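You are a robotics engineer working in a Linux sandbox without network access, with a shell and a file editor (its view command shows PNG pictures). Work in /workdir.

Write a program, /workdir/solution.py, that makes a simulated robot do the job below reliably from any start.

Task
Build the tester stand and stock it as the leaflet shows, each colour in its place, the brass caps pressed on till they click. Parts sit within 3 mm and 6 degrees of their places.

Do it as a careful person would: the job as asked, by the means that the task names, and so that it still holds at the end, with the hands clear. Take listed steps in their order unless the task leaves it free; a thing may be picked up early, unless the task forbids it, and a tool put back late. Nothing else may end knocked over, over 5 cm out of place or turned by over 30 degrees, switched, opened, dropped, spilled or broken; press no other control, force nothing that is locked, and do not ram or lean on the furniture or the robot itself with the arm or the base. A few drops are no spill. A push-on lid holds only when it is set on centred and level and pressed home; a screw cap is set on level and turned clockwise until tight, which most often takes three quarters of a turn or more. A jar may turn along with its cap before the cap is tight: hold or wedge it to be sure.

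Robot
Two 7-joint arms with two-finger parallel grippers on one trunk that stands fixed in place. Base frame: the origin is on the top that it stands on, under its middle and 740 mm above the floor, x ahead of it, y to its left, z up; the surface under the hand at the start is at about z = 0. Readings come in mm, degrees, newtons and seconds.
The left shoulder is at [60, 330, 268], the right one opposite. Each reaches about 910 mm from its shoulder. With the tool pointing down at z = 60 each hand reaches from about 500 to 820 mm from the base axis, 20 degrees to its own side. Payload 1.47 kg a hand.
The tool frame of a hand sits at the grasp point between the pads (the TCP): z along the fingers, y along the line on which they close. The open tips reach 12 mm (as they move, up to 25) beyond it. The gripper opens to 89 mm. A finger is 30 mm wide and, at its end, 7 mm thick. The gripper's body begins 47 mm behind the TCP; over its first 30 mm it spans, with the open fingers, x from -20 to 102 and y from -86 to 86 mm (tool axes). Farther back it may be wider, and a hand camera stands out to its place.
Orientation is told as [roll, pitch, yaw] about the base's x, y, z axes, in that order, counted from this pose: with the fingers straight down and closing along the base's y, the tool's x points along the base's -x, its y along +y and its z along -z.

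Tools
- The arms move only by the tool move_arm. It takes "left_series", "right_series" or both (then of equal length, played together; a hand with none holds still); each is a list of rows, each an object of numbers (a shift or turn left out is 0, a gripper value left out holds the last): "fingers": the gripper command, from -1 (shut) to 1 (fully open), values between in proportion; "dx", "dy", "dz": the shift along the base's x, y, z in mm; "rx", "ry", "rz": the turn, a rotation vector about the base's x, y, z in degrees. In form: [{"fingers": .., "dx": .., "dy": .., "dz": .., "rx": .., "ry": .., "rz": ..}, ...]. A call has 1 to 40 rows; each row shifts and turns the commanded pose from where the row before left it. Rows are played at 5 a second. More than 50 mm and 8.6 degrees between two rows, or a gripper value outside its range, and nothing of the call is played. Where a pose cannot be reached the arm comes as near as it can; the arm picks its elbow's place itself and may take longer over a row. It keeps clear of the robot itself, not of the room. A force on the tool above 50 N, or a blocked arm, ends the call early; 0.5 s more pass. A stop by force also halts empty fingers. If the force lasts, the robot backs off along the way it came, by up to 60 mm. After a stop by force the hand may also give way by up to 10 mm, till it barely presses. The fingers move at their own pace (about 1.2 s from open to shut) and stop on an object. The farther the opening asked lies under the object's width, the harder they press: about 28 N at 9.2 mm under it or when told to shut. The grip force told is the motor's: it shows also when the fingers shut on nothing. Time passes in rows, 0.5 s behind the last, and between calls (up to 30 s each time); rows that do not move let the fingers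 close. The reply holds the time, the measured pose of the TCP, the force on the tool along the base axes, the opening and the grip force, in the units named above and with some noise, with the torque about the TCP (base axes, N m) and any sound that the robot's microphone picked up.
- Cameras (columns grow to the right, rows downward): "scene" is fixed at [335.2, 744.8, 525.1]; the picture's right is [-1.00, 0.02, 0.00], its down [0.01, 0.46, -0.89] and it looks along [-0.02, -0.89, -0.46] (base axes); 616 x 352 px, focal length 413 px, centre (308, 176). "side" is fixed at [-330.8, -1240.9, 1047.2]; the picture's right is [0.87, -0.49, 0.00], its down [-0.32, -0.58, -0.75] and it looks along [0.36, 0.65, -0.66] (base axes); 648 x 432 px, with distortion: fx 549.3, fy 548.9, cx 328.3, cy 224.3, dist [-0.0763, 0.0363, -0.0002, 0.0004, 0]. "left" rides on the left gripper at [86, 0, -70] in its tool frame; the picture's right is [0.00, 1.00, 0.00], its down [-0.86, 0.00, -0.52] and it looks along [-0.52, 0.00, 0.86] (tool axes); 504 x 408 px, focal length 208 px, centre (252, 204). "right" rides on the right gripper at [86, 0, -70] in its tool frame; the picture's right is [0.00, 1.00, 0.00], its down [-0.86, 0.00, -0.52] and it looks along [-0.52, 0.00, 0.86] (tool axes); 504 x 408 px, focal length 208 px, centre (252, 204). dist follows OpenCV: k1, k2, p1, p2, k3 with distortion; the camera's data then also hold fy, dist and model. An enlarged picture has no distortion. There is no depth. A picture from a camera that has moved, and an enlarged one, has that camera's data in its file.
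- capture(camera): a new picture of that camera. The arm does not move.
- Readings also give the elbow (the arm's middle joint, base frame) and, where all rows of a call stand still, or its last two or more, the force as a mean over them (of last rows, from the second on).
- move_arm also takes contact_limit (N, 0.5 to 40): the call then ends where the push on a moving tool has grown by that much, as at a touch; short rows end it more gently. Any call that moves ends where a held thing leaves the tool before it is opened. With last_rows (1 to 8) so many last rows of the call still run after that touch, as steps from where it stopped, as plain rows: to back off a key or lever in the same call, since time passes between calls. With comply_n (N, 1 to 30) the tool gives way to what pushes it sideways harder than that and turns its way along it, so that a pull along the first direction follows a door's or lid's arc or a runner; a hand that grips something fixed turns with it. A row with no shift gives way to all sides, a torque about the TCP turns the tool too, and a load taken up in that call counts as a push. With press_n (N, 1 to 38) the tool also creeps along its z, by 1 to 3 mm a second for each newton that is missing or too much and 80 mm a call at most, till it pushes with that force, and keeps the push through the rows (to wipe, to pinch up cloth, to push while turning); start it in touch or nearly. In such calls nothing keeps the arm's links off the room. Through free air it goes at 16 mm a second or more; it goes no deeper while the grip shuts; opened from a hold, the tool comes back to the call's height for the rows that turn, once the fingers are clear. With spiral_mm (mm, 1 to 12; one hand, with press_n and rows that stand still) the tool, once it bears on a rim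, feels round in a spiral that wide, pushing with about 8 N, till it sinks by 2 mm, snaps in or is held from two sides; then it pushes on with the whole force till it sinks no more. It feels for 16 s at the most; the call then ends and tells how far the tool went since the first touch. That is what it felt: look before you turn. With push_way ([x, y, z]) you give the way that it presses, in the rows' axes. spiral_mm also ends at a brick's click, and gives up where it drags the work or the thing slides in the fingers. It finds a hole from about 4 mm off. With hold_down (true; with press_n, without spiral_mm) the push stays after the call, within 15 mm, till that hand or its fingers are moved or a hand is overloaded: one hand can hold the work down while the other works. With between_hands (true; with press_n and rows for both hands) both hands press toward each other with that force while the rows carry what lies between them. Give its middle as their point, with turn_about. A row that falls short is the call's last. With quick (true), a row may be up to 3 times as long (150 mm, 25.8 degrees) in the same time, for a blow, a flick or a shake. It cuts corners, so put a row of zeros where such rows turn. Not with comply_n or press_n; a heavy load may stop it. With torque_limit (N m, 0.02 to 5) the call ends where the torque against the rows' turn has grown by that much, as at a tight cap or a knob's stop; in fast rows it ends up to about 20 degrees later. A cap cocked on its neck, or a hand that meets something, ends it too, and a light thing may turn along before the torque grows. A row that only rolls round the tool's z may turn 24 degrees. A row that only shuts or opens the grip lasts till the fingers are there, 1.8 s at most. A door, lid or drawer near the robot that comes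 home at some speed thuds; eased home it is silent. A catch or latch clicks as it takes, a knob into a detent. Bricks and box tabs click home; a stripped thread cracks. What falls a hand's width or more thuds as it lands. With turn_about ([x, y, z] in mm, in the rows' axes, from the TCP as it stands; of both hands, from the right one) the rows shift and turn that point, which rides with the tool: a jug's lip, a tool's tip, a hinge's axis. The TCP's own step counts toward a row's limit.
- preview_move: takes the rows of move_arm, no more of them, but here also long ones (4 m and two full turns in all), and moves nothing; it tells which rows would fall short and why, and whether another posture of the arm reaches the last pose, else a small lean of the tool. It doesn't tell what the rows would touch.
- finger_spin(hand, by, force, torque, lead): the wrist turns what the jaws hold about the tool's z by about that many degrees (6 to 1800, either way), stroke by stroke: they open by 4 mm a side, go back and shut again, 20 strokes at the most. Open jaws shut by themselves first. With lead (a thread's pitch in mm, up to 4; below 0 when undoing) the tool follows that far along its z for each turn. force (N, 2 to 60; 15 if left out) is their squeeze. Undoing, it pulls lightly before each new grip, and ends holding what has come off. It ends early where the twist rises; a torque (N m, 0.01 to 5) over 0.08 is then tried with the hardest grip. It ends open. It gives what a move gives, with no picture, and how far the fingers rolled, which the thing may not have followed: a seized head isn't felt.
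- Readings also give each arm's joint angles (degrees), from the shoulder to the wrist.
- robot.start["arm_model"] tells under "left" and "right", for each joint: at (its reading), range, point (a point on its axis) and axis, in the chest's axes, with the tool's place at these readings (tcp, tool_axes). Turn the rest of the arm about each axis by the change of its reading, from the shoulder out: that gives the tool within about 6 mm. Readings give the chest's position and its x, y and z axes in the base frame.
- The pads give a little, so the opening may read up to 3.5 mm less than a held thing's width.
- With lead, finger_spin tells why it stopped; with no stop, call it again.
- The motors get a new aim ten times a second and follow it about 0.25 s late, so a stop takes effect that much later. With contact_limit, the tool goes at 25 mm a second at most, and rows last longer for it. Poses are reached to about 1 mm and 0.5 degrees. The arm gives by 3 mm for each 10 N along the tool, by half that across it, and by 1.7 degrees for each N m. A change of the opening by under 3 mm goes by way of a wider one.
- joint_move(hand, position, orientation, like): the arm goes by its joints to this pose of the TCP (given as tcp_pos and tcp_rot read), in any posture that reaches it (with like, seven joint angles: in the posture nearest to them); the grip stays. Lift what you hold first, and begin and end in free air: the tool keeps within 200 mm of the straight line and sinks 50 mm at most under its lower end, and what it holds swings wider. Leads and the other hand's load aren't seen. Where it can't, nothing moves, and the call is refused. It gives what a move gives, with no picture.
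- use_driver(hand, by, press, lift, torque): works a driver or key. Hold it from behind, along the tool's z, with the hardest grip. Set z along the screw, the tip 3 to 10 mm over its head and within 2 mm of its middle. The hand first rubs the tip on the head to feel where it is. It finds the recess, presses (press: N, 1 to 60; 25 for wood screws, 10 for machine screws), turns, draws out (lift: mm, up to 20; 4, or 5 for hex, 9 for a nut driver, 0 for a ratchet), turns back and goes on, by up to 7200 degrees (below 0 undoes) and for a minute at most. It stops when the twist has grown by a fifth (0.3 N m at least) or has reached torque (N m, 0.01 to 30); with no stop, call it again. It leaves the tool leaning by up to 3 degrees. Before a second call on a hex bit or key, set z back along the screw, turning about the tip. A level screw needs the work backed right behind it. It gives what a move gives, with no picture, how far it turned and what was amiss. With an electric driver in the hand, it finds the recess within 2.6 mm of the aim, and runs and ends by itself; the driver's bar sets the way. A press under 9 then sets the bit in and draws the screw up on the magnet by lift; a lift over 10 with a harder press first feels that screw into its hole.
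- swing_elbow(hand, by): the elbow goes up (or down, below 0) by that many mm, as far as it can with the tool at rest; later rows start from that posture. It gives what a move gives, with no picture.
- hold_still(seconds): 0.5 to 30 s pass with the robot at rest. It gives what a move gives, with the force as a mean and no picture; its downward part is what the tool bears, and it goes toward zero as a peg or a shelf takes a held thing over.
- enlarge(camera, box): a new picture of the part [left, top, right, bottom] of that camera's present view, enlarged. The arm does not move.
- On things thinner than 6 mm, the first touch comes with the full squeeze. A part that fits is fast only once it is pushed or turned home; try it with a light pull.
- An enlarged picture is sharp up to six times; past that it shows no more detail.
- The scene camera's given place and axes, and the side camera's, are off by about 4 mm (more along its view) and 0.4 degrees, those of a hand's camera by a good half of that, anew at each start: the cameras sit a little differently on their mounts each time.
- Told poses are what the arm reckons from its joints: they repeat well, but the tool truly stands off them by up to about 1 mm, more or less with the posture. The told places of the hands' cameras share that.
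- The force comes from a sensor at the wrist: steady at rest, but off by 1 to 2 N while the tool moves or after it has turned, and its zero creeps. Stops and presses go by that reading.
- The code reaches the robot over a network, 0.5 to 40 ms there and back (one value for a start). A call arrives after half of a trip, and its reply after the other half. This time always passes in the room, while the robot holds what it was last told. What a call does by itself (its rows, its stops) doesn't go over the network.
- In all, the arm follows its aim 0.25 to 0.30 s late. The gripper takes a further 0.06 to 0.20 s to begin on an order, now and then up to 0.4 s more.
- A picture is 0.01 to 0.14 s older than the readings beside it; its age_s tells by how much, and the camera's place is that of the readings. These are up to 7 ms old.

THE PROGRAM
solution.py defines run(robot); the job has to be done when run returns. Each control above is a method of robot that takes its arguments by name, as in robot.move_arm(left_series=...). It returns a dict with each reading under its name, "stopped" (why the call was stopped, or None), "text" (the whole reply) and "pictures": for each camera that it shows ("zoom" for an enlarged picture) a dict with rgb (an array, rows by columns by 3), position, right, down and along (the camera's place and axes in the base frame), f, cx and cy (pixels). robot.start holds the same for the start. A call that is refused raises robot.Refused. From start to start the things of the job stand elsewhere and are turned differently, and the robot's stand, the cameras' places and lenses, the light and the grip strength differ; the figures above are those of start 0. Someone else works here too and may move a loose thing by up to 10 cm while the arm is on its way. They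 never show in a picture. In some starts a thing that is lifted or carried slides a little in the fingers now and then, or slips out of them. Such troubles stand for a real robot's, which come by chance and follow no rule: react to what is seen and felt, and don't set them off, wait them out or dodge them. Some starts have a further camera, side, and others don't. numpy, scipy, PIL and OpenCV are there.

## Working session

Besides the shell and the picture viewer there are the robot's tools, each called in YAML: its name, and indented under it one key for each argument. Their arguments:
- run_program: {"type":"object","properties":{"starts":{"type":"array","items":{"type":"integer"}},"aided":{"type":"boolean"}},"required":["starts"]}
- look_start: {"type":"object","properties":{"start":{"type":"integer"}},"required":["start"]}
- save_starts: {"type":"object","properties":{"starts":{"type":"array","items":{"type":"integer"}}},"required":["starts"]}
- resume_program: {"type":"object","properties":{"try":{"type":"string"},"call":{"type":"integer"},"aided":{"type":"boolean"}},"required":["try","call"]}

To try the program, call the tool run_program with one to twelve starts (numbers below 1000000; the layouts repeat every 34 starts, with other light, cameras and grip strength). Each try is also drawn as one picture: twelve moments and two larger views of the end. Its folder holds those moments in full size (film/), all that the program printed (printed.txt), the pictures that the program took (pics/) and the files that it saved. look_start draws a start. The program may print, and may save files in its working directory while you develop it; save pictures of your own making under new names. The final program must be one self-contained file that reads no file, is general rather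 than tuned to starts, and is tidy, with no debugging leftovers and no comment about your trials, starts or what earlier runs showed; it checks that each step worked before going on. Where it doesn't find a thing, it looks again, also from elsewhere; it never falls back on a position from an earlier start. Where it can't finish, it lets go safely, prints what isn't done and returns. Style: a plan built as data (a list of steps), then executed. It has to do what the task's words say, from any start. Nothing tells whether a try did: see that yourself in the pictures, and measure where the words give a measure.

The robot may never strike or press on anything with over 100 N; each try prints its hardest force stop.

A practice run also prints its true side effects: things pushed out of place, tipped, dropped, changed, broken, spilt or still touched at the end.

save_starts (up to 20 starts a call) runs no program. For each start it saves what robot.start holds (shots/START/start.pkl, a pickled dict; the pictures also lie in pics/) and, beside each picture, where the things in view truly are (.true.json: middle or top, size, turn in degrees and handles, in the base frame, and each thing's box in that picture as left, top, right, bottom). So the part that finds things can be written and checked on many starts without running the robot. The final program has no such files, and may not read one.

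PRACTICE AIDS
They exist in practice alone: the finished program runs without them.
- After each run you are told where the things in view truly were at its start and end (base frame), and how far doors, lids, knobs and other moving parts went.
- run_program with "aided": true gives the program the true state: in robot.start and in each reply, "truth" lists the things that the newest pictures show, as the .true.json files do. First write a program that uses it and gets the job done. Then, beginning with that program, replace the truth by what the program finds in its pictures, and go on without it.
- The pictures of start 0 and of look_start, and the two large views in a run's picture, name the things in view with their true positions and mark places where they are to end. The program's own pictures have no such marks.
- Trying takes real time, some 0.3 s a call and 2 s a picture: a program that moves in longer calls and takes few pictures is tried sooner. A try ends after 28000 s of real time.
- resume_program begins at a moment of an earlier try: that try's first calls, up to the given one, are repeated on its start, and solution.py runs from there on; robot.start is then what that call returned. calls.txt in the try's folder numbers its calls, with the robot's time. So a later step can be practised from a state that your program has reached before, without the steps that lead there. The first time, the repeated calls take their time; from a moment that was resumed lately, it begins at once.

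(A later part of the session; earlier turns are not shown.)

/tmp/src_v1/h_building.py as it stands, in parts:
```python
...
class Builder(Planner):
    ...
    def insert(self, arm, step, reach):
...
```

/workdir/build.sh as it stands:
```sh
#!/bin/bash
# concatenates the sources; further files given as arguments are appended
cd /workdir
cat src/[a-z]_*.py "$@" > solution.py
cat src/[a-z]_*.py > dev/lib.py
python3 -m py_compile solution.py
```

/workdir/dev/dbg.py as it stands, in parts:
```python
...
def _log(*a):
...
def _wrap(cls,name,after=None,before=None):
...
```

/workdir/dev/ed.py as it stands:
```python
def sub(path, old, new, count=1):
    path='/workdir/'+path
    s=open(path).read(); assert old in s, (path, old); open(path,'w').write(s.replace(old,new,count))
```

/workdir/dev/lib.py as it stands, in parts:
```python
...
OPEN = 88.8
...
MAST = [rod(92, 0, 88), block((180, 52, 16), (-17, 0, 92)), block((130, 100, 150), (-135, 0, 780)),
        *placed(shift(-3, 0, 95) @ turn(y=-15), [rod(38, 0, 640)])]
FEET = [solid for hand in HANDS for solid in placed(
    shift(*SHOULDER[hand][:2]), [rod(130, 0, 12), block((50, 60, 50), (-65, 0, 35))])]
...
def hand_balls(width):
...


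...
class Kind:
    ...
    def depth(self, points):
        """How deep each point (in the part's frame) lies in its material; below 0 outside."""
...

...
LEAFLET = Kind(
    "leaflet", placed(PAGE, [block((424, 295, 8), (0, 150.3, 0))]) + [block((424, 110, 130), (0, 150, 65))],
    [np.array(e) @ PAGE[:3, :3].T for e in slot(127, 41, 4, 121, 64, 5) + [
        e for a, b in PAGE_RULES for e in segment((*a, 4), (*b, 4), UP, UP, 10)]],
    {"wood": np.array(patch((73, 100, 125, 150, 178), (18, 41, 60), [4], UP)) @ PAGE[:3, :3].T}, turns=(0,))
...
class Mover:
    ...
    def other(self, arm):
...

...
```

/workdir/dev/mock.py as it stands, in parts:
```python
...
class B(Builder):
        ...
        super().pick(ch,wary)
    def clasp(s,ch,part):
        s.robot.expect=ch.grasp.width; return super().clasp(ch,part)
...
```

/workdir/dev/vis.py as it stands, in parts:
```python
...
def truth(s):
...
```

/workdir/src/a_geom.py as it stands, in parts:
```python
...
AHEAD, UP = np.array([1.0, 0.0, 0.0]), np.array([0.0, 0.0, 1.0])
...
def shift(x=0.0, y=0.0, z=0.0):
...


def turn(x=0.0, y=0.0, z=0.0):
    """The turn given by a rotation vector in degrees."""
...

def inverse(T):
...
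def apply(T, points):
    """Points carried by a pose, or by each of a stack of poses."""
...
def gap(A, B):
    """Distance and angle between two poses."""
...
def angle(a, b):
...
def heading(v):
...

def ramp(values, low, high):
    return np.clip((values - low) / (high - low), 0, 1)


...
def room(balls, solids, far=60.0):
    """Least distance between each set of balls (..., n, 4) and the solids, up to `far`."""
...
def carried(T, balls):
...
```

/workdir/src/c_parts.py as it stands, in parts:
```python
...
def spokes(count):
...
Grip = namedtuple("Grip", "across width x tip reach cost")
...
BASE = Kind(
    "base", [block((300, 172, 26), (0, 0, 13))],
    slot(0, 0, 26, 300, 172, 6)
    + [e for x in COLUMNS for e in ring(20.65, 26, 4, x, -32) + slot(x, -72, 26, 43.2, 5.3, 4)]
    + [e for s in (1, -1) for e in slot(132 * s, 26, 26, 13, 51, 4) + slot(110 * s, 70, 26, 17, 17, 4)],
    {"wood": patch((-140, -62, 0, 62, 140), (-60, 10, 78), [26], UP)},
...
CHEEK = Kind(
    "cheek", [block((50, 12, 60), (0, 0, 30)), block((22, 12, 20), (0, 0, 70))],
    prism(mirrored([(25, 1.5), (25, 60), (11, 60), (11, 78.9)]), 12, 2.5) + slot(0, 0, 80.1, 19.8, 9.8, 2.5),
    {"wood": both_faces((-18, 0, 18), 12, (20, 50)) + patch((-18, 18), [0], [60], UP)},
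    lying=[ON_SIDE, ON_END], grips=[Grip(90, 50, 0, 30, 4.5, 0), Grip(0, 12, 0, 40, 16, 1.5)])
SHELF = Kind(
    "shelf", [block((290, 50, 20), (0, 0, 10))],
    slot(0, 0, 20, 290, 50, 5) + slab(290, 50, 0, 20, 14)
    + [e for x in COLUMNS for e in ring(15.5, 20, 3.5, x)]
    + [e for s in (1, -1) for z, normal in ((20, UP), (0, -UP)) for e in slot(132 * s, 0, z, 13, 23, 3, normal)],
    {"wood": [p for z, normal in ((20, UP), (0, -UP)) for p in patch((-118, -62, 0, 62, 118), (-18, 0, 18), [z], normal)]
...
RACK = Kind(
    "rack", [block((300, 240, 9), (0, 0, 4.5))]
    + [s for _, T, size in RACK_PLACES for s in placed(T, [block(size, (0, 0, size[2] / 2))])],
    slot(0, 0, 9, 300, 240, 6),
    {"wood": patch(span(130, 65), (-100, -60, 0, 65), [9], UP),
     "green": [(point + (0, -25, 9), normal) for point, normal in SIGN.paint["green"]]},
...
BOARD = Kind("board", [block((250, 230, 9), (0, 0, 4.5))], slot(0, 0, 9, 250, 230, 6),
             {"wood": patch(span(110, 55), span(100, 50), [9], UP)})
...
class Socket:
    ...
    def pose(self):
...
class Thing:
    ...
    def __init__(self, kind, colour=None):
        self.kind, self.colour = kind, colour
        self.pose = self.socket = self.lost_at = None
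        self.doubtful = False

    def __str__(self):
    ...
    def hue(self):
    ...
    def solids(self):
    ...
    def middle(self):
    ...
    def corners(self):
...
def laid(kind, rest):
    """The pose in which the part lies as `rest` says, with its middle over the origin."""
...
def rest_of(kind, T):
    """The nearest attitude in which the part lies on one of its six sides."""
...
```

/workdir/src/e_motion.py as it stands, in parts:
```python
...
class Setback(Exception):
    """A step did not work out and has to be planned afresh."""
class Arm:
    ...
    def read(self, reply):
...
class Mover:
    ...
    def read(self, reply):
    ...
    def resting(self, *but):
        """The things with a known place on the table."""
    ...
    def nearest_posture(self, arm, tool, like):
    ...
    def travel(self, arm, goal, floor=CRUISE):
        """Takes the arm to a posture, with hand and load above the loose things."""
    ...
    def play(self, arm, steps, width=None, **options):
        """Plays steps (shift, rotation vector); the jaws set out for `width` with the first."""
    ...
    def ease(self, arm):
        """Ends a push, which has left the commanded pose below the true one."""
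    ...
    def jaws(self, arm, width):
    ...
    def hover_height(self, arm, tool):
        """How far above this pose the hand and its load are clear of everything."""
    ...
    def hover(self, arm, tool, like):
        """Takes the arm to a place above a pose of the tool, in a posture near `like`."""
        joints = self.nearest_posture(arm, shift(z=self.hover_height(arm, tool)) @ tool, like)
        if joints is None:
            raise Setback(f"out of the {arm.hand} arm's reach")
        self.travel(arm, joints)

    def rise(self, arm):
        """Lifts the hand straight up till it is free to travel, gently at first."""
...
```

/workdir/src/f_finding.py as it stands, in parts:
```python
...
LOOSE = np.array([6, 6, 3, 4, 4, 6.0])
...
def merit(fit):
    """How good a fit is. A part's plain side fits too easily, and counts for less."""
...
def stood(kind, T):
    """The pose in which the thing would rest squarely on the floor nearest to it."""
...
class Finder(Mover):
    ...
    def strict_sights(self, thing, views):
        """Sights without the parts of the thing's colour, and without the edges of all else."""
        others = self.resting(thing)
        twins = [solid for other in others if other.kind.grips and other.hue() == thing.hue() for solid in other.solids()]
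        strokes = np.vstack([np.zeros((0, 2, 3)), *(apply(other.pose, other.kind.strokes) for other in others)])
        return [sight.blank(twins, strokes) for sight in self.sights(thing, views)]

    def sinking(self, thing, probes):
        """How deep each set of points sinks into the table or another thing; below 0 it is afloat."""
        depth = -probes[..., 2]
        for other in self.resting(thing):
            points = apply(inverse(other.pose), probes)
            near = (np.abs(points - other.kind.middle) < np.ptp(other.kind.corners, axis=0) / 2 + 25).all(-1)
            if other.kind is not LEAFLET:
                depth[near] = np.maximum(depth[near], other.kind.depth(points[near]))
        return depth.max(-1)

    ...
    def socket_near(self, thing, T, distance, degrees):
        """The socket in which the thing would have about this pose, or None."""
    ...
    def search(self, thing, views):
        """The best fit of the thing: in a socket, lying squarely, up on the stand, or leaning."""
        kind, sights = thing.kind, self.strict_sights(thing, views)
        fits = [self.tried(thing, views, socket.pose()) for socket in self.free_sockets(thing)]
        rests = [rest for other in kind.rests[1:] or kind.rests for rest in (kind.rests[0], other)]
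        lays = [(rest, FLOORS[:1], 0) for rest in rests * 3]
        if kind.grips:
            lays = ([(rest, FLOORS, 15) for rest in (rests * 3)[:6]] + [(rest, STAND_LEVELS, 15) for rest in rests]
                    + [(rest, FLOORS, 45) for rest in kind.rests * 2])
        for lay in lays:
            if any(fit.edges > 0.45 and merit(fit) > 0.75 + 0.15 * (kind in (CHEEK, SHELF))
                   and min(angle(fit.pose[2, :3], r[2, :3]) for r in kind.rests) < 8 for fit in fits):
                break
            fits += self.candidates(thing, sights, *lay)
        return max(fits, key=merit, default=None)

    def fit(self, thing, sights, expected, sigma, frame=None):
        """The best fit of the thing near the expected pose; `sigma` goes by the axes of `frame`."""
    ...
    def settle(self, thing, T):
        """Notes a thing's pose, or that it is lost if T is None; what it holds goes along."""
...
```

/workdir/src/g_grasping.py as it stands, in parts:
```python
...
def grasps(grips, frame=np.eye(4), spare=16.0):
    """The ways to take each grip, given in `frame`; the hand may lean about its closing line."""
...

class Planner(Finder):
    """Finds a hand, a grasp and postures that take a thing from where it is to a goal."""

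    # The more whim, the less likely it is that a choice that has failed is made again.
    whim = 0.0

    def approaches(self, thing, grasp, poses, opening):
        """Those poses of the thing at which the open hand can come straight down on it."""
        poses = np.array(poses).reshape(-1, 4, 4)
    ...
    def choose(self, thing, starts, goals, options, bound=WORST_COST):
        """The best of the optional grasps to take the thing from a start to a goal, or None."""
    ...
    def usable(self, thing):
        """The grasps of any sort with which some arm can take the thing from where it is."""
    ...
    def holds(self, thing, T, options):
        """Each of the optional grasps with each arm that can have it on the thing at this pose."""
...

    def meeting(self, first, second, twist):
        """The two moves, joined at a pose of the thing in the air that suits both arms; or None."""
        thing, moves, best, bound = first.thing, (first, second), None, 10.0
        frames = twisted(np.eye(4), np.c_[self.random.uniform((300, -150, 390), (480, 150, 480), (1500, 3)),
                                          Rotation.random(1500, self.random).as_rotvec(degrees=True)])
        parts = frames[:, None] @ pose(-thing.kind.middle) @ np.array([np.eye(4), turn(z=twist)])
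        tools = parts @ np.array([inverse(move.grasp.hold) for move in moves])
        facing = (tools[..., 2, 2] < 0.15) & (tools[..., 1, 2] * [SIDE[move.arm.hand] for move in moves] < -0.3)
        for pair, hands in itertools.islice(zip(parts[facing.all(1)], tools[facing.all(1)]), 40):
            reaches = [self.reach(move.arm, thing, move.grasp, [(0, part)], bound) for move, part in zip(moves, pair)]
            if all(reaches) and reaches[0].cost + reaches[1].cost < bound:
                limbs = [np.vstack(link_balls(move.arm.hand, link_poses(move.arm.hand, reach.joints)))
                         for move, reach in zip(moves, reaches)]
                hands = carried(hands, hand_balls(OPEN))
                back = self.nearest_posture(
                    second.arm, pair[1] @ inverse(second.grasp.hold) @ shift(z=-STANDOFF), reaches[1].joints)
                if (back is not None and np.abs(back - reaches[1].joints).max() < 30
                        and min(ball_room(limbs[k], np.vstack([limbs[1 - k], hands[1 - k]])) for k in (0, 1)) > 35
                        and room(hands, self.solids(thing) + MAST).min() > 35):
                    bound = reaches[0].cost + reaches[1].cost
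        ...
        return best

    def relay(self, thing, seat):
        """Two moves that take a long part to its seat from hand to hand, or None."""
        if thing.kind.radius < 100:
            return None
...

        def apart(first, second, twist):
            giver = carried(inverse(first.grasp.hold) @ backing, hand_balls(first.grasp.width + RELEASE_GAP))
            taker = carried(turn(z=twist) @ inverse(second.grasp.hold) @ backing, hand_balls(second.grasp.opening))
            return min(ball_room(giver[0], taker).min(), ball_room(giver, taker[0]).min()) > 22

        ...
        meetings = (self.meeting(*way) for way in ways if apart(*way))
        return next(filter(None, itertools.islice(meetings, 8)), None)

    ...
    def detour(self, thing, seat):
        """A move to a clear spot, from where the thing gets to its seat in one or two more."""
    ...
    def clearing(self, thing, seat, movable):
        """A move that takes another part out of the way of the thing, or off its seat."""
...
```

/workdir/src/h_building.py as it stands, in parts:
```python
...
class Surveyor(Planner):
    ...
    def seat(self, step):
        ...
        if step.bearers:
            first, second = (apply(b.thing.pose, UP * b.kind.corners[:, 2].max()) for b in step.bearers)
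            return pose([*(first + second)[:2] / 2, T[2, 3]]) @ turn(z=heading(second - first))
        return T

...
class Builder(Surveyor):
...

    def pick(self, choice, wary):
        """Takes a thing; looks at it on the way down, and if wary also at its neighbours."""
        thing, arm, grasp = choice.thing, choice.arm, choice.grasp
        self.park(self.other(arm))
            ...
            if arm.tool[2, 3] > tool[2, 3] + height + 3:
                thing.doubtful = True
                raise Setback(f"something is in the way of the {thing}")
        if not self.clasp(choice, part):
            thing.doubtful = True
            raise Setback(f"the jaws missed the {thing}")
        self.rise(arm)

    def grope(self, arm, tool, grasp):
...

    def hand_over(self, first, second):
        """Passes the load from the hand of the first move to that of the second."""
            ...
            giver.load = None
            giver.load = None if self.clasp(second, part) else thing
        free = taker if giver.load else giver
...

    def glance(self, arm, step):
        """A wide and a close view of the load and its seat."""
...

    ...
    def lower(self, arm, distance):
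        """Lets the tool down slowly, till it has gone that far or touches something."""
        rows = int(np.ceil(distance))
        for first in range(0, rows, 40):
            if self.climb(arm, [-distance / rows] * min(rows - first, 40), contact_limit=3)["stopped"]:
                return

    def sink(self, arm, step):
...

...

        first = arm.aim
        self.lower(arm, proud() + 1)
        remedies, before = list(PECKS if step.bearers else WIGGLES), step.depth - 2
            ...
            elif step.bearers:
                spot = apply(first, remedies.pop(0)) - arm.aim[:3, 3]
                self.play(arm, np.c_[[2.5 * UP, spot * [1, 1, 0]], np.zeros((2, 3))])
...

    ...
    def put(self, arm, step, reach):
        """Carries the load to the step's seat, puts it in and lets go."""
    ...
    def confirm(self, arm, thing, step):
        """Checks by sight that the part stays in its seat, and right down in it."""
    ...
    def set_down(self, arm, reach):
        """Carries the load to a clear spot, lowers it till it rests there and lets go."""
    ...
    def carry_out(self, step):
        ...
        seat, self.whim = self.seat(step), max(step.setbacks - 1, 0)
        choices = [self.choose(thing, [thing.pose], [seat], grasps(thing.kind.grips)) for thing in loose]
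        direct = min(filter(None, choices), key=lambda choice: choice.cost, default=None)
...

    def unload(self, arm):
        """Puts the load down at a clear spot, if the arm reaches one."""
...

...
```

```bash
cd /workdir; python3 - <<'E'
import sys; sys.path.insert(0,'dev')
from ed import sub
sub('src/f_finding.py','''            if other.kind is not LEAFLET:
                depth[near] = np.maximum(depth[near], other.kind.depth(points[near]))
''','''            depth[near] = np.maximum(depth[near], other.kind.depth(points[near]) - 3 * (other.kind is LEAFLET))
''')
E
./build.sh; cd dev; export OMP_NUM_THREADS=1 OPENBLAS_NUM_THREADS=1
(timeout 570 python3 t19.py 025_start{5,14,17,19,0,2} 024_start{3,4,6} > /tmp/s1a.txt 2>&1 & timeout 570 python3 t19.py 025_start{7,8,11,13,16,18} 024_start{9,10,12} > /tmp/s1b.txt 2>&1; wait); cat /tmp/s1?.txt | cut -c1-260
```

```text
025_start5 116s missing [] pinned 9 | pink seru [353, 357, 48] t0 36/72 | yellow se [241, 357, 48] t0 40/40 | brass cap [427, -137, 7] t0 67/89 | brass cap [317, 281, 16] t0 68/48
025_start14 114s missing [] pinned 9 | yellow cr [417, 44, 25] t16 63/90 | brass cap [412, -65, 7] t0 67/95 | brass cap [200, 57, 15] t31 61/77
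025_start17 76s missing [] pinned 9 | green cre [439, 52, 26] t20 61/95 | brass cap [246, -31, 7] t0 70/93 | brass cap [215, 51, 13] t33 65/62
025_start19 76s missing [] pinned 8 | cheek [535, 184, 44] t104 57/82 | brass cap [100, 234, 7] t0 76/92 | brass cap [417, 347, 16] t0 71/96
025_start0 47s missing [] pinned 9 | purple se [267, 248, 48] t0 41/71 | brass cap [198, 88, 16] t0 69/90 | brass cap [141, 214, 7] t0 66/86
025_start2 47s missing [] pinned 9 | brass cap [329, 382, 7] t0 72/93 | brass cap [288, 309, 11] t17 66/94
024_start3 54s missing [] pinned 9 | pink seru [418, 353, 15] t90 69/95 | brass cap [205, 274, 16] t0 70/96 | brass cap [325, 392, 7] t0 67/93
025_start7 74s missing [] pinned 9 | purple se [495, 190, 39] t53 55/93 | yellow se [277, 415, 48] t0 46/56 | brass cap [317, 225, 16] t0 70/93 | brass cap [428, 129, 16] t0 65/95
025_start8 85s missing [] pinned 9 | purple se [223, 408, 57] t0 47/51 | yellow cr [377, 683, 25] t47 44/80 | brass cap [397, 114, 7] t0 73/93 | brass cap [125, 450, 7] t0 73/82
025_start11 133s missing [] pinned 8 | cheek [519, 124, 18] t84 57/67 | shelf [239, -691, 16] t13 73/95 | pink seru [485, 172, 42] t45 55/90 | yellow se [217, 268, 48] t0 44/47 | brass cap [233, -6, 15] t0 67/93 | brass cap [159, 196, 6] t0 68/88
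025_start13 60s missing [] pinned 9 | purple cr [270, 316, 25] t17 60/97 | brass cap [286, 220, 16] t0 71/93 | brass cap [378, 206, 16] t0 70/95
025_start16 41s missing [] pinned 9 | brass cap [306, 104, 7] t0 63/89 | brass cap [457, 313, 12] t89 62/66
025_start18 47s missing [] pinned 9 | brass cap [267, 301, 12] t23 72/89 | brass cap [323, 356, 7] t0 74/71
024_start9 99s missing [] pinned 9 | pink seru [365, 369, 16] t90 64/92 | yellow cr [174, 290, 25] t12 60/92 | brass cap [143, 75, 7] t0 70/90 | brass cap [451, 278, 15] t30 62/94
```

```bash
cd /workdir; grep "DROP\|##\|EXAMINED" runs/025_start13/log.txt | cut -c1-130 | head -40; grep -A4 "PICK brass" runs/025_start13/log.txt | tail -22 | cut -c1-160
```

```text
 182  311 DROP green serum bottle [321.   3. 244.]
 184  314 ## green serum bottle at +31 mm: the green serum bottle slipped out of the fingers
 214  371 EXAMINED green serum bottle ([322.0, 2.0, 138.0], 0)
 266  453 EXAMINED purple cream jar ([271.0, 315.0, 26.0], 21)
 446  748 DROP yellow name plate [ 280. -337.  146.]
 448  750 ## yellow name plate at +93 mm: the yellow name plate slipped out of the fingers
 475  804 EXAMINED yellow name plate ([281.0, -338.0, 26.0], 1)
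 555  926 DROP header sign [ 346. -451.  155.]
 557  929 ## header sign at +0 mm: the header sign slipped out of the fingers
 590  990 EXAMINED header sign ([345.0, -451.0, 35.0], 0)
 625 1045 DROP brass cap [370.  45. 265.]
 627 1048 ## brass cap at -110 mm: the brass cap slipped out of the fingers
 660 1106 EXAMINED brass cap ([368.0, 46.0, 7.0], 0)
 709 1173 ## brass cap at +110 mm: out of the right arm's reach
 711 1175 ## brass cap at +110 mm: out of the right arm's reach
 713 1176 ## brass cap at +110 mm: out of the right arm's reach
 738 1215 ## brass cap at +110 mm: out of the right arm's reach
 740 1217 ## green serum bottle at +31 mm: there is no way to take the part
 750 1235 EXAMINED green serum bottle ([308.0, -150.0, 123.0], 0)
 750 1235 ## brass cap at +110 mm: out of the right arm's reach
 752 1237 ## brass cap at +110 mm: out of the right arm's reach
 771 1268 ## brass cap at +110 mm: out of the right arm's reach
 798 1309 ## brass cap at +110 mm: out of the right arm's reach
 800 1311 ## brass cap at +110 mm: out of the right arm's reach
 842 1385 ## Not done: brass cap at +110 mm
 771 1268 ## brass cap at +110 mm: out of the right arm's reach
 772 1269   play r 1 [0. 0. 0. 0. 0. 0.] w88.8 F [ 0.4 -0.1 -0.4] err [ 0.2 -0.1  0.  -0.2 -0.  -0. ] moved [-0.1 -0.1  0. ] 
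 773 1269   fit base [773] 69/77 n172 STILL [-0.2 -0.7  0.1 -0.   0.   0. ] 
 773 1269   fit leaflet [773] 65/91 n49 STILL [ 0.4  0.4  0.2 -0.   0.   0.1] 
--
 798 1309 PICK brass cap [368.  46.   7.] tilt 0 right 11.1 w23.2 lean 52 to [ 351. -230.  229.] tilt 0
 798 1309 ## brass cap at +110 mm: out of the right arm's reach
 799 1311   play r 1 [0. 0. 0. 0. 0. 0.] w88.8 F [0.2 0.  0. ] err [0.1 0.1 0.  0.  0.  0. ] moved [ 0.   0.  -0.4] 
 800 1311   fit base [800] 66/89 n113 STILL [-0.2  0.2  0.   0.1 -0.  -0.1] 
 800 1311   fit leaflet [800] 49/81 n112 STILL [ 0.2 -0.7  0.2  0.1 -0.  -0.9] 
--
 800 1311 PICK brass cap [368.  46.   7.] tilt 0 right 15.2 w23.2 lean 52 to [ 351. -230.  229.] tilt 0
 800 1311 ## brass cap at +110 mm: out of the right arm's reach
 801 1312   play r 1 [0. 0. 0. 0. 0. 0.] w88.8 F [ 0.3 -0.1 -0.2] err [0.1 0.1 0.  0.  0.  0. ] moved [0. 0. 0.] 
 802 1312   fit base [802] 66/89 n113 STILL [-0.2  0.2  0.   0.  -0.  -0.1] 
 802 1312   fit leaflet [802] 49/78 n112 STILL [ 0.2 -0.7  0.2  0.1 -0.  -0.9] 
--
 821 1346 PICK brass cap [368.  46.   7.] tilt 0 right 11.1 w23.2 lean 45 to [ 480. -165.    6.] tilt 0
 822 1350   swing r [66, 54, -20, 52, 1, 119, 158] [374.  63. 170.] dq 0
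 823 1350   swing r [67, 54, -20, 55, 1, 116, 159] [373.  63. 150.] dq 1
 824 1350   fit brass cap [824] 69/90 n35 STILL [ 0.3  0.4 -0.  -0.   0.   0.5] 
 824 1350   fit brass cap [824] 72/90 n35 LOOSE [0.2 0.5 0.1 0.  0.1 1.1] 
```

```bash
cd /workdir; python3 - <<'E'
import sys; sys.path.insert(0,'dev')
from ed import sub
sub('src/f_finding.py','''        """Sights without the parts of the thing's colour, and without the edges of all else."""
        others = self.resting(thing)
        twins = [solid for other in others if other.kind.grips and other.hue() == thing.hue() for solid in other.solids()]
''','''        """Sights without parts and prints of the thing's colour, and without the edges of all else."""
        others = self.resting(thing)
        twins = [solid for other in others for solid in other.solids()
                 if other.hue() == thing.hue() and other.kind not in (BASE, RACK, BOARD)]
''')
sub('src/f_finding.py','''            if any(fit.edges > 0.45 and merit(fit) > 0.75 + 0.15 * (kind in (CHEEK, SHELF))
                   and min(angle(fit.pose[2, :3], r[2, :3]) for r in kind.rests) < 8 for fit in fits):
                break
''','''            if any(fit.edges > 0.42 and merit(fit) > 0.72 and self.socket_near(thing, fit.pose, 3, 6)
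                   or fit.edges > 0.52 and merit(fit) > 0.8 and gap(fit.pose, stood(kind, fit.pose))[1] < 8 for fit in fits):
                break
''')
sub('src/e_motion.py','''        joints = self.nearest_posture(arm, shift(z=self.hover_height(arm, tool)) @ tool, like)
        if joints is None:
            raise Setback(f"out of the {arm.hand} arm's reach")
        self.travel(arm, joints)
''','''        height = self.hover_height(arm, tool)
        for lift in np.linspace(height, min(height, 100), 8):
            joints = self.nearest_posture(arm, shift(z=lift) @ tool, like)
            if joints is not None and np.abs(joints - like).max() < 60:
                return self.travel(arm, joints)
        raise Setback(f"out of the {arm.hand} arm's reach")
''')
sub('src/g_grasping.py','''class Planner(Finder):''','''def touches(thing):
    """The ways to set the shut finger tips just over a part as it lies."""
    lying = laid(thing.kind, rest_of(thing.kind, thing.pose))
    top = apply(lying, thing.kind.corners)[:, 2].max()
    return grasps([Grip(across, 0, 0, top + 3, 0, 0) for across in range(0, 360, 45)], inverse(lying), 0.0)


class Planner(Finder):''')
open('src/g_grasping.py','a').write('') 
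s=open('src/g_grasping.py').read().rstrip('\n')+'''

    def nudge(self, thing):
        """A move that drags the thing by its top to where it has more room, or None."""
        balls, foot = carried(thing.pose, thing.kind.balls), thing.corners()[:, 2].min()
        walls = [solid for solid in self.solids(thing) + MAST + FEET + self.keep_out
                 if solid.pose[2, 3] + np.abs(solid.pose[2, :3]) @ solid.half > foot + 4]
        paths = np.array([[pose(way * length) for length in (6, 15, 25, 40)] for way in spokes(16)])
        rooms = room(carried(paths, balls), walls)
        ends = apply(paths[:, -1], thing.middle()[None])[:, 0]
        worth = (rooms[:, -1] + 0.3 * room(np.c_[ends + 90 * UP, np.zeros(len(ends))][:, None], walls, 120.0)
                 - 0.15 * np.linalg.norm(ends - 350 * AHEAD, axis=1) + 4 * self.whim * self.random.random(len(ends)))
        free = rooms.min(1) > min(room(balls, walls), 0) - 1
        choices = sorted(self.holds(thing, thing.pose, touches(thing)), key=lambda choice: choice.cost)
        for k, choice in itertools.product([k for k in np.argsort(-worth) if free[k]], choices[:12]):
            hand = carried(paths[k] @ choice.pick.part @ inverse(choice.grasp.hold), hand_balls(0))
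            if room(hand, self.solids(thing) + MAST + self.keep_out).min() > 3:
                return choice._replace(place=choice.pick._replace(part=paths[k, -1] @ choice.pick.part))
        return None


'''
open('src/g_grasping.py','w').write(s)
sub('src/c_parts.py',"        self.doubtful = False\n","        self.doubtful, self.misses = False, 0\n")
sub('src/h_building.py','''    def pick(self, choice, wary):
        """Takes a thing; looks at it on the way down, and if wary also at its neighbours."""
''','''    def approach(self, choice, wary):
        """Brings the hand down to a thing and gives its pose; if wary, checks its neighbours too."""
''')
sub('src/h_building.py','''                thing.doubtful = True
                raise Setback(f"something is in the way of the {thing}")
        if not self.clasp(choice, part):
            thing.doubtful = True
            raise Setback(f"the jaws missed the {thing}")
        self.rise(arm)
''','''                thing.doubtful, thing.misses = True, thing.misses + 1
                raise Setback(f"something is in the way of the {thing}")
        return part

    def pick(self, choice, wary):
        thing = choice.thing
        if not self.clasp(choice, self.approach(choice, wary)):
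            thing.doubtful, thing.misses = True, thing.misses + 1
            raise Setback(f"the jaws missed the {thing}")
        self.rise(choice.arm)

    def drag(self, choice):
        """Presses lightly on a thing and draws it along."""
        thing, arm = choice.thing, choice.arm
        thing.doubtful, thing.misses = True, 0
        self.approach(choice, False)
        self.lower(arm, 8)
        way = choice.place.part @ inverse(choice.pick.part)
        self.play(arm, np.outer([0] * 3 + [0.05] * 20, [*way[:3, 3], 0, 0, 0]), press_n=3, push_way=[0, 0, -1])
        self.ease(arm)
        self.rise(arm)
        self.jaws(arm, OPEN)
        self.settle(thing, way @ thing.pose)
''')
s=open('src/h_building.py').read()
a=s.index("        choices = [self.choose(thing, [thing.pose], [seat]"); z=s.index("    def unload(self, arm):")
s=s[:a]+'''        nudge = first(self.nudge(thing) for thing in loose if thing.misses > 2)
        if nudge:
            return self.drag(nudge)
        choices = [self.choose(thing, [thing.pose], [seat], grasps(thing.kind.grips)) for thing in loose]
        direct = min(filter(None, choices), key=lambda choice: choice.cost, default=None)
        moves = [direct] if direct else first(self.relay(thing, seat) for thing in loose)
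        if not moves:
            return self.make_way(step, seat, loose)
        self.pick(moves[0], wary=not step.setbacks)
        if not direct:
            self.hand_over(*moves)
        self.put(moves[-1].arm, step, moves[-1].place)
        self.confirm(moves[-1].arm, moves[-1].thing, step)

    def make_way(self, step, seat, loose):
        """Lays one of the step's parts better, or clears another part away, or drags the first free."""
        movable = [thing for thing in self.movable if thing.pose is not None]
        choice = (first(self.detour(thing, seat) for thing in loose)
                  or first(self.clearing(thing, seat, movable) for thing in loose))
        if choice:
            self.pick(choice, wary=not step.setbacks)
            return self.set_down(choice.arm, choice.place)
        nudge = first(self.nudge(thing) for thing in loose if not self.usable(thing))
        if nudge:
            return self.drag(nudge)
        for thing in loose:
            thing.doubtful = True
        raise Setback("there is no way to take the part")

'''+s[z:]
s=s.replace("        first = arm.aim\n","        aim = arm.aim\n").replace("apply(first, remedies","apply(aim, remedies")
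open('src/h_building.py','w').write(s)
s=open('src/g_grasping.py').read()
s=s.replace("return next(filter(None, itertools.islice(meetings, 8)), None)","return first(itertools.islice(meetings, 8))")
s=s.replace("def apart(first, second, twist):","def apart(give, take, twist):").replace("inverse(first.grasp.hold) @ backing, hand_balls(first.grasp.width","inverse(give.grasp.hold) @ backing, hand_balls(give.grasp.width").replace("inverse(second.grasp.hold) @ backing, hand_balls(second.grasp.opening)","inverse(take.grasp.hold) @ backing, hand_balls(take.grasp.opening)")
a=s.index("    def meeting(self"); z=s.index("    def relay(self")
s=s[:a]+s[a:z].replace("first","give").replace("second","take")+s[z:]
open('src/g_grasping.py','w').write(s)
s=open('src/h_building.py').read()
a=s.index("    def hand_over(self"); z=s.index("    def glance(self")
s=s[:a]+s[a:z].replace("first.","give.").replace("second.","take.").replace("self, first, second","self, give, take").replace("clasp(second","clasp(take")+s[z:]
s=s.replace("for first in range(0, rows, 40):","for done in range(0, rows, 40):").replace("min(rows - first, 40)","min(rows - done, 40)")
s=s.replace("first, second = (apply(b.thing.pose","left, right = (apply(b.thing.pose").replace("(first + second)[:2] / 2, T[2, 3]]) @ turn(z=heading(second - first))","(left + right)[:2] / 2, T[2, 3]]) @ turn(z=heading(right - left))")
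open('src/h_building.py','w').write(s)
sub('src/a_geom.py','''def ramp(values''','''def first(options):
    """The first of the options that is not None, or None."""
    return next(filter(None, options), None)


def ramp(values''')
sub('dev/mock.py','''    def clasp(s,ch,part):''','''    def drag(s,ch):
        s.robot.expect=0; s.moves.append('DRAG %.1f %s'%(ch.cost,(ch.place.part[:3,3]-ch.pick.part[:3,3]).round()))
        super().drag(ch); T=ch.thing.pose; th=ch.thing; th.pose=None
        P=np.vstack([th.kind.strokes.mean(1)])
        while s.sinking(th,apply(shift(z=-1)@T,P))<0.3: T=shift(z=-1)@T
        th.pose=s.truth[th]=T
    def tried(s,th,views,T): return s.fit(th,[],T,LOOSE/3)
    def clasp(s,ch,part):''')
open('dev/dbg.py','a').write("_wrap(Builder,'drag',None,lambda m,ch:_log('DRAG',ch.thing,ch.thing.middle().round(),'%.1f'%ch.cost,(ch.place.part[:3,3]-ch.pick.part[:3,3]).round()))\n")
E
grep -n "first" src/*.py | cut -c1-140; ./build.sh; cd dev;  export OMP_NUM_THREADS=1 OPENBLAS_NUM_THREADS=1
(timeout 280 python3 t16.py 40 5 11 12 13 14 17 15 0 1 > /tmp/p1.txt 2>&1 & timeout 280 python3 t16.py 40 6 3 5 7 9 10 18 19 2 > /tmp/p2.txt 2>&1; wait); cat /tmp/p?.txt | cut -c1-260
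```

```text
src/a_geom.py:85:def first(options):
src/a_geom.py:86:    """The first of the options that is not None, or None."""
src/b_arm.py:122:    first = unit(sixth[:, :, 1] - share[:, None] * along)
src/b_arm.py:128:        across = cosine[:, None] * first + swivel * sine[:, None] * np.cross(along, first)
src/c_parts.py:7:def segment(a, b, first, second, step):
src/c_parts.py:10:    return [(a + (b - a) * (k + 0.5) / count, unit(b - a), first, second) for k in range(count)]
src/d_vision.py:220:    first = axes[:, :, 0] * (not kind.round)
src/d_vision.py:222:                       first * reach[0] * 0.7 if len(kind.turns) == 1 else first * first[:, :1] * reach[0] * 0.5])
src/e_motion.py:215:        """Plays steps (shift, rotation vector); the jaws set out for `width` with the first."""
src/e_motion.py:273:        """Lifts the hand straight up till it is free to travel, gently at first."""
src/f_finding.py:41:    """The first of the fits, unless a later and odder one is clearly better."""
src/f_finding.py:188:        """The best fit of a thing near its last pose; the plainest account of it comes first."""
src/g_grasping.py:166:        return first(itertools.islice(meetings, 8))
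src/g_grasping.py:169:        """Clear places on the table or on a board, amid the other things; the handiest come first."""
src/h_building.py:221:        """Passes the load from the hand of the first move to that of the take."""
src/h_building.py:371:        nudge = first(self.nudge(thing) for thing in loose if thing.misses > 2)
src/h_building.py:376:        moves = [direct] if direct else first(self.relay(thing, seat) for thing in loose)
src/h_building.py:386:        """Lays one of the step's parts better, or clears another part away, or drags the first free."""
src/h_building.py:388:        choice = (first(self.detour(thing, seat) for thing in loose)
src/h_building.py:389:                  or first(self.clearing(thing, seat, movable) for thing in loose))
src/h_building.py:393:        nudge = first(self.nudge(thing) for thing in loose if not self.usable(thing))
src/h_building.py:412:        """Frees the hand and lifts it; a load is first put down, at worst right where it is."""
13 14 FAIL [ 255. -269.   28.] [-0.8 -0.6  0. ] [] ['there is no way to take the part'] 1s
7 15 ok [ 406. -320.   17.] [-0.2  1.   0. ] ['forked post l10.4 w16 t89>0', 'forked post r0.9 w16 t0>0'] ['no free way for the left arm'] 5s
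14 11 FAIL [ 186. -163.   28.] [-1.   0.1  0. ] ['purple name plate r4.7 w42 t89>0', 'purple name plate r4.7 w42 t89>0', 'purple name plate r4.7 w42 t89>0', 'purple name plate r4.7 w42 t89>0', 'purple name plate r4.7 w42 t89>0'] ['no free way for the right arm
10 14 FAIL [ 250. -269.   28.] [ 0.9 -0.5  0. ] [] ['there is no way to take the part'] 1s
3 12 FAIL [ 258. -194.   28.] [-0.6 -0.8  0. ] [] ['there is no way to take the part'] 1s
8 14 FAIL [285. 122.  28.] [0. 1. 0.] [] ['there is no way to take the part'] 2s
13 14 FAIL [ 252. -263.   28.] [0.4 0.9 0. ] ['DRAG 1.0 [-28. -28.   0.]'] ['there is no way to take the part'] 2s
('cheek', 90, 0) [1, 1, 1, 1, 2, 2, 1, 1, 1, 3]
('forked post', 90, 0) [2, 1, 2, 2, 2]
('header sign', 90, 0) [2, 2, 2, 2, 2]
('name plate', 90, 0) [2, 2, 2, 'X', 'X', 4, 2, 'X', 2, 'X', 2, 2, 2, 2, 2, 'X', 2, 2, 2, 'X']
8 19 FAIL [304.  90.  38.] [ 0.4 -0.9  0. ] [] ['there is no way to take the part'] 1s
7 7 FAIL [294. -55.  46.] [0. 0. 1.] [] ['there is no way to take the part'] 5s
10 9 FAIL [307. -18.  46.] [-1.   0.3  0. ] [] ['there is no way to take the part'] 2s
14 18 FAIL [320. -82.  38.] [-1.   0.1  0. ] [] ['there is no way to take the part'] 1s
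('brass cap', 0, 0) [1, 2, 1]
('brass cap', 90, 0) ['X', 'X']
('brass cap', 180, 0) [2, 2, 2, 3, 2]
('cream jar', 0, 0) [1, 'X', 1]
('cream jar', 90, 0) [1, 'X', 2, 1, 2, 1, 1, 1, 1]
('cream jar', 180, 0) [2, 2, 2]
('serum bottle', 0, 0) [1, 1, 1]
('serum bottle', 90, 0) [1, 2, 1, 1, 1, 1, 1]
('shelf', 0, 0) [1, 1, 1]
('shelf', 180, 0) [2, 2]
```

```bash
cd /workdir && ./build.sh && wc -l solution.py src/*.py && ls runs | tail -5 && cat build.sh
```

```text
  2318 solution.py
   188 src/a_geom.py
   164 src/b_arm.py
   301 src/c_parts.py
   339 src/d_vision.py
   279 src/e_motion.py
   308 src/f_finding.py
   252 src/g_grasping.py
   475 src/h_building.py
    12 src/z_main.py
  4636 total
027_start0
027_start3
028_start3
029_start0
029_start5
#!/bin/bash
# concatenates the sources; further files given as arguments are appended
cd /workdir
cat src/[a-z]_*.py "$@" > solution.py
cat src/[a-z]_*.py > dev/lib.py
python3 -m py_compile solution.py
```

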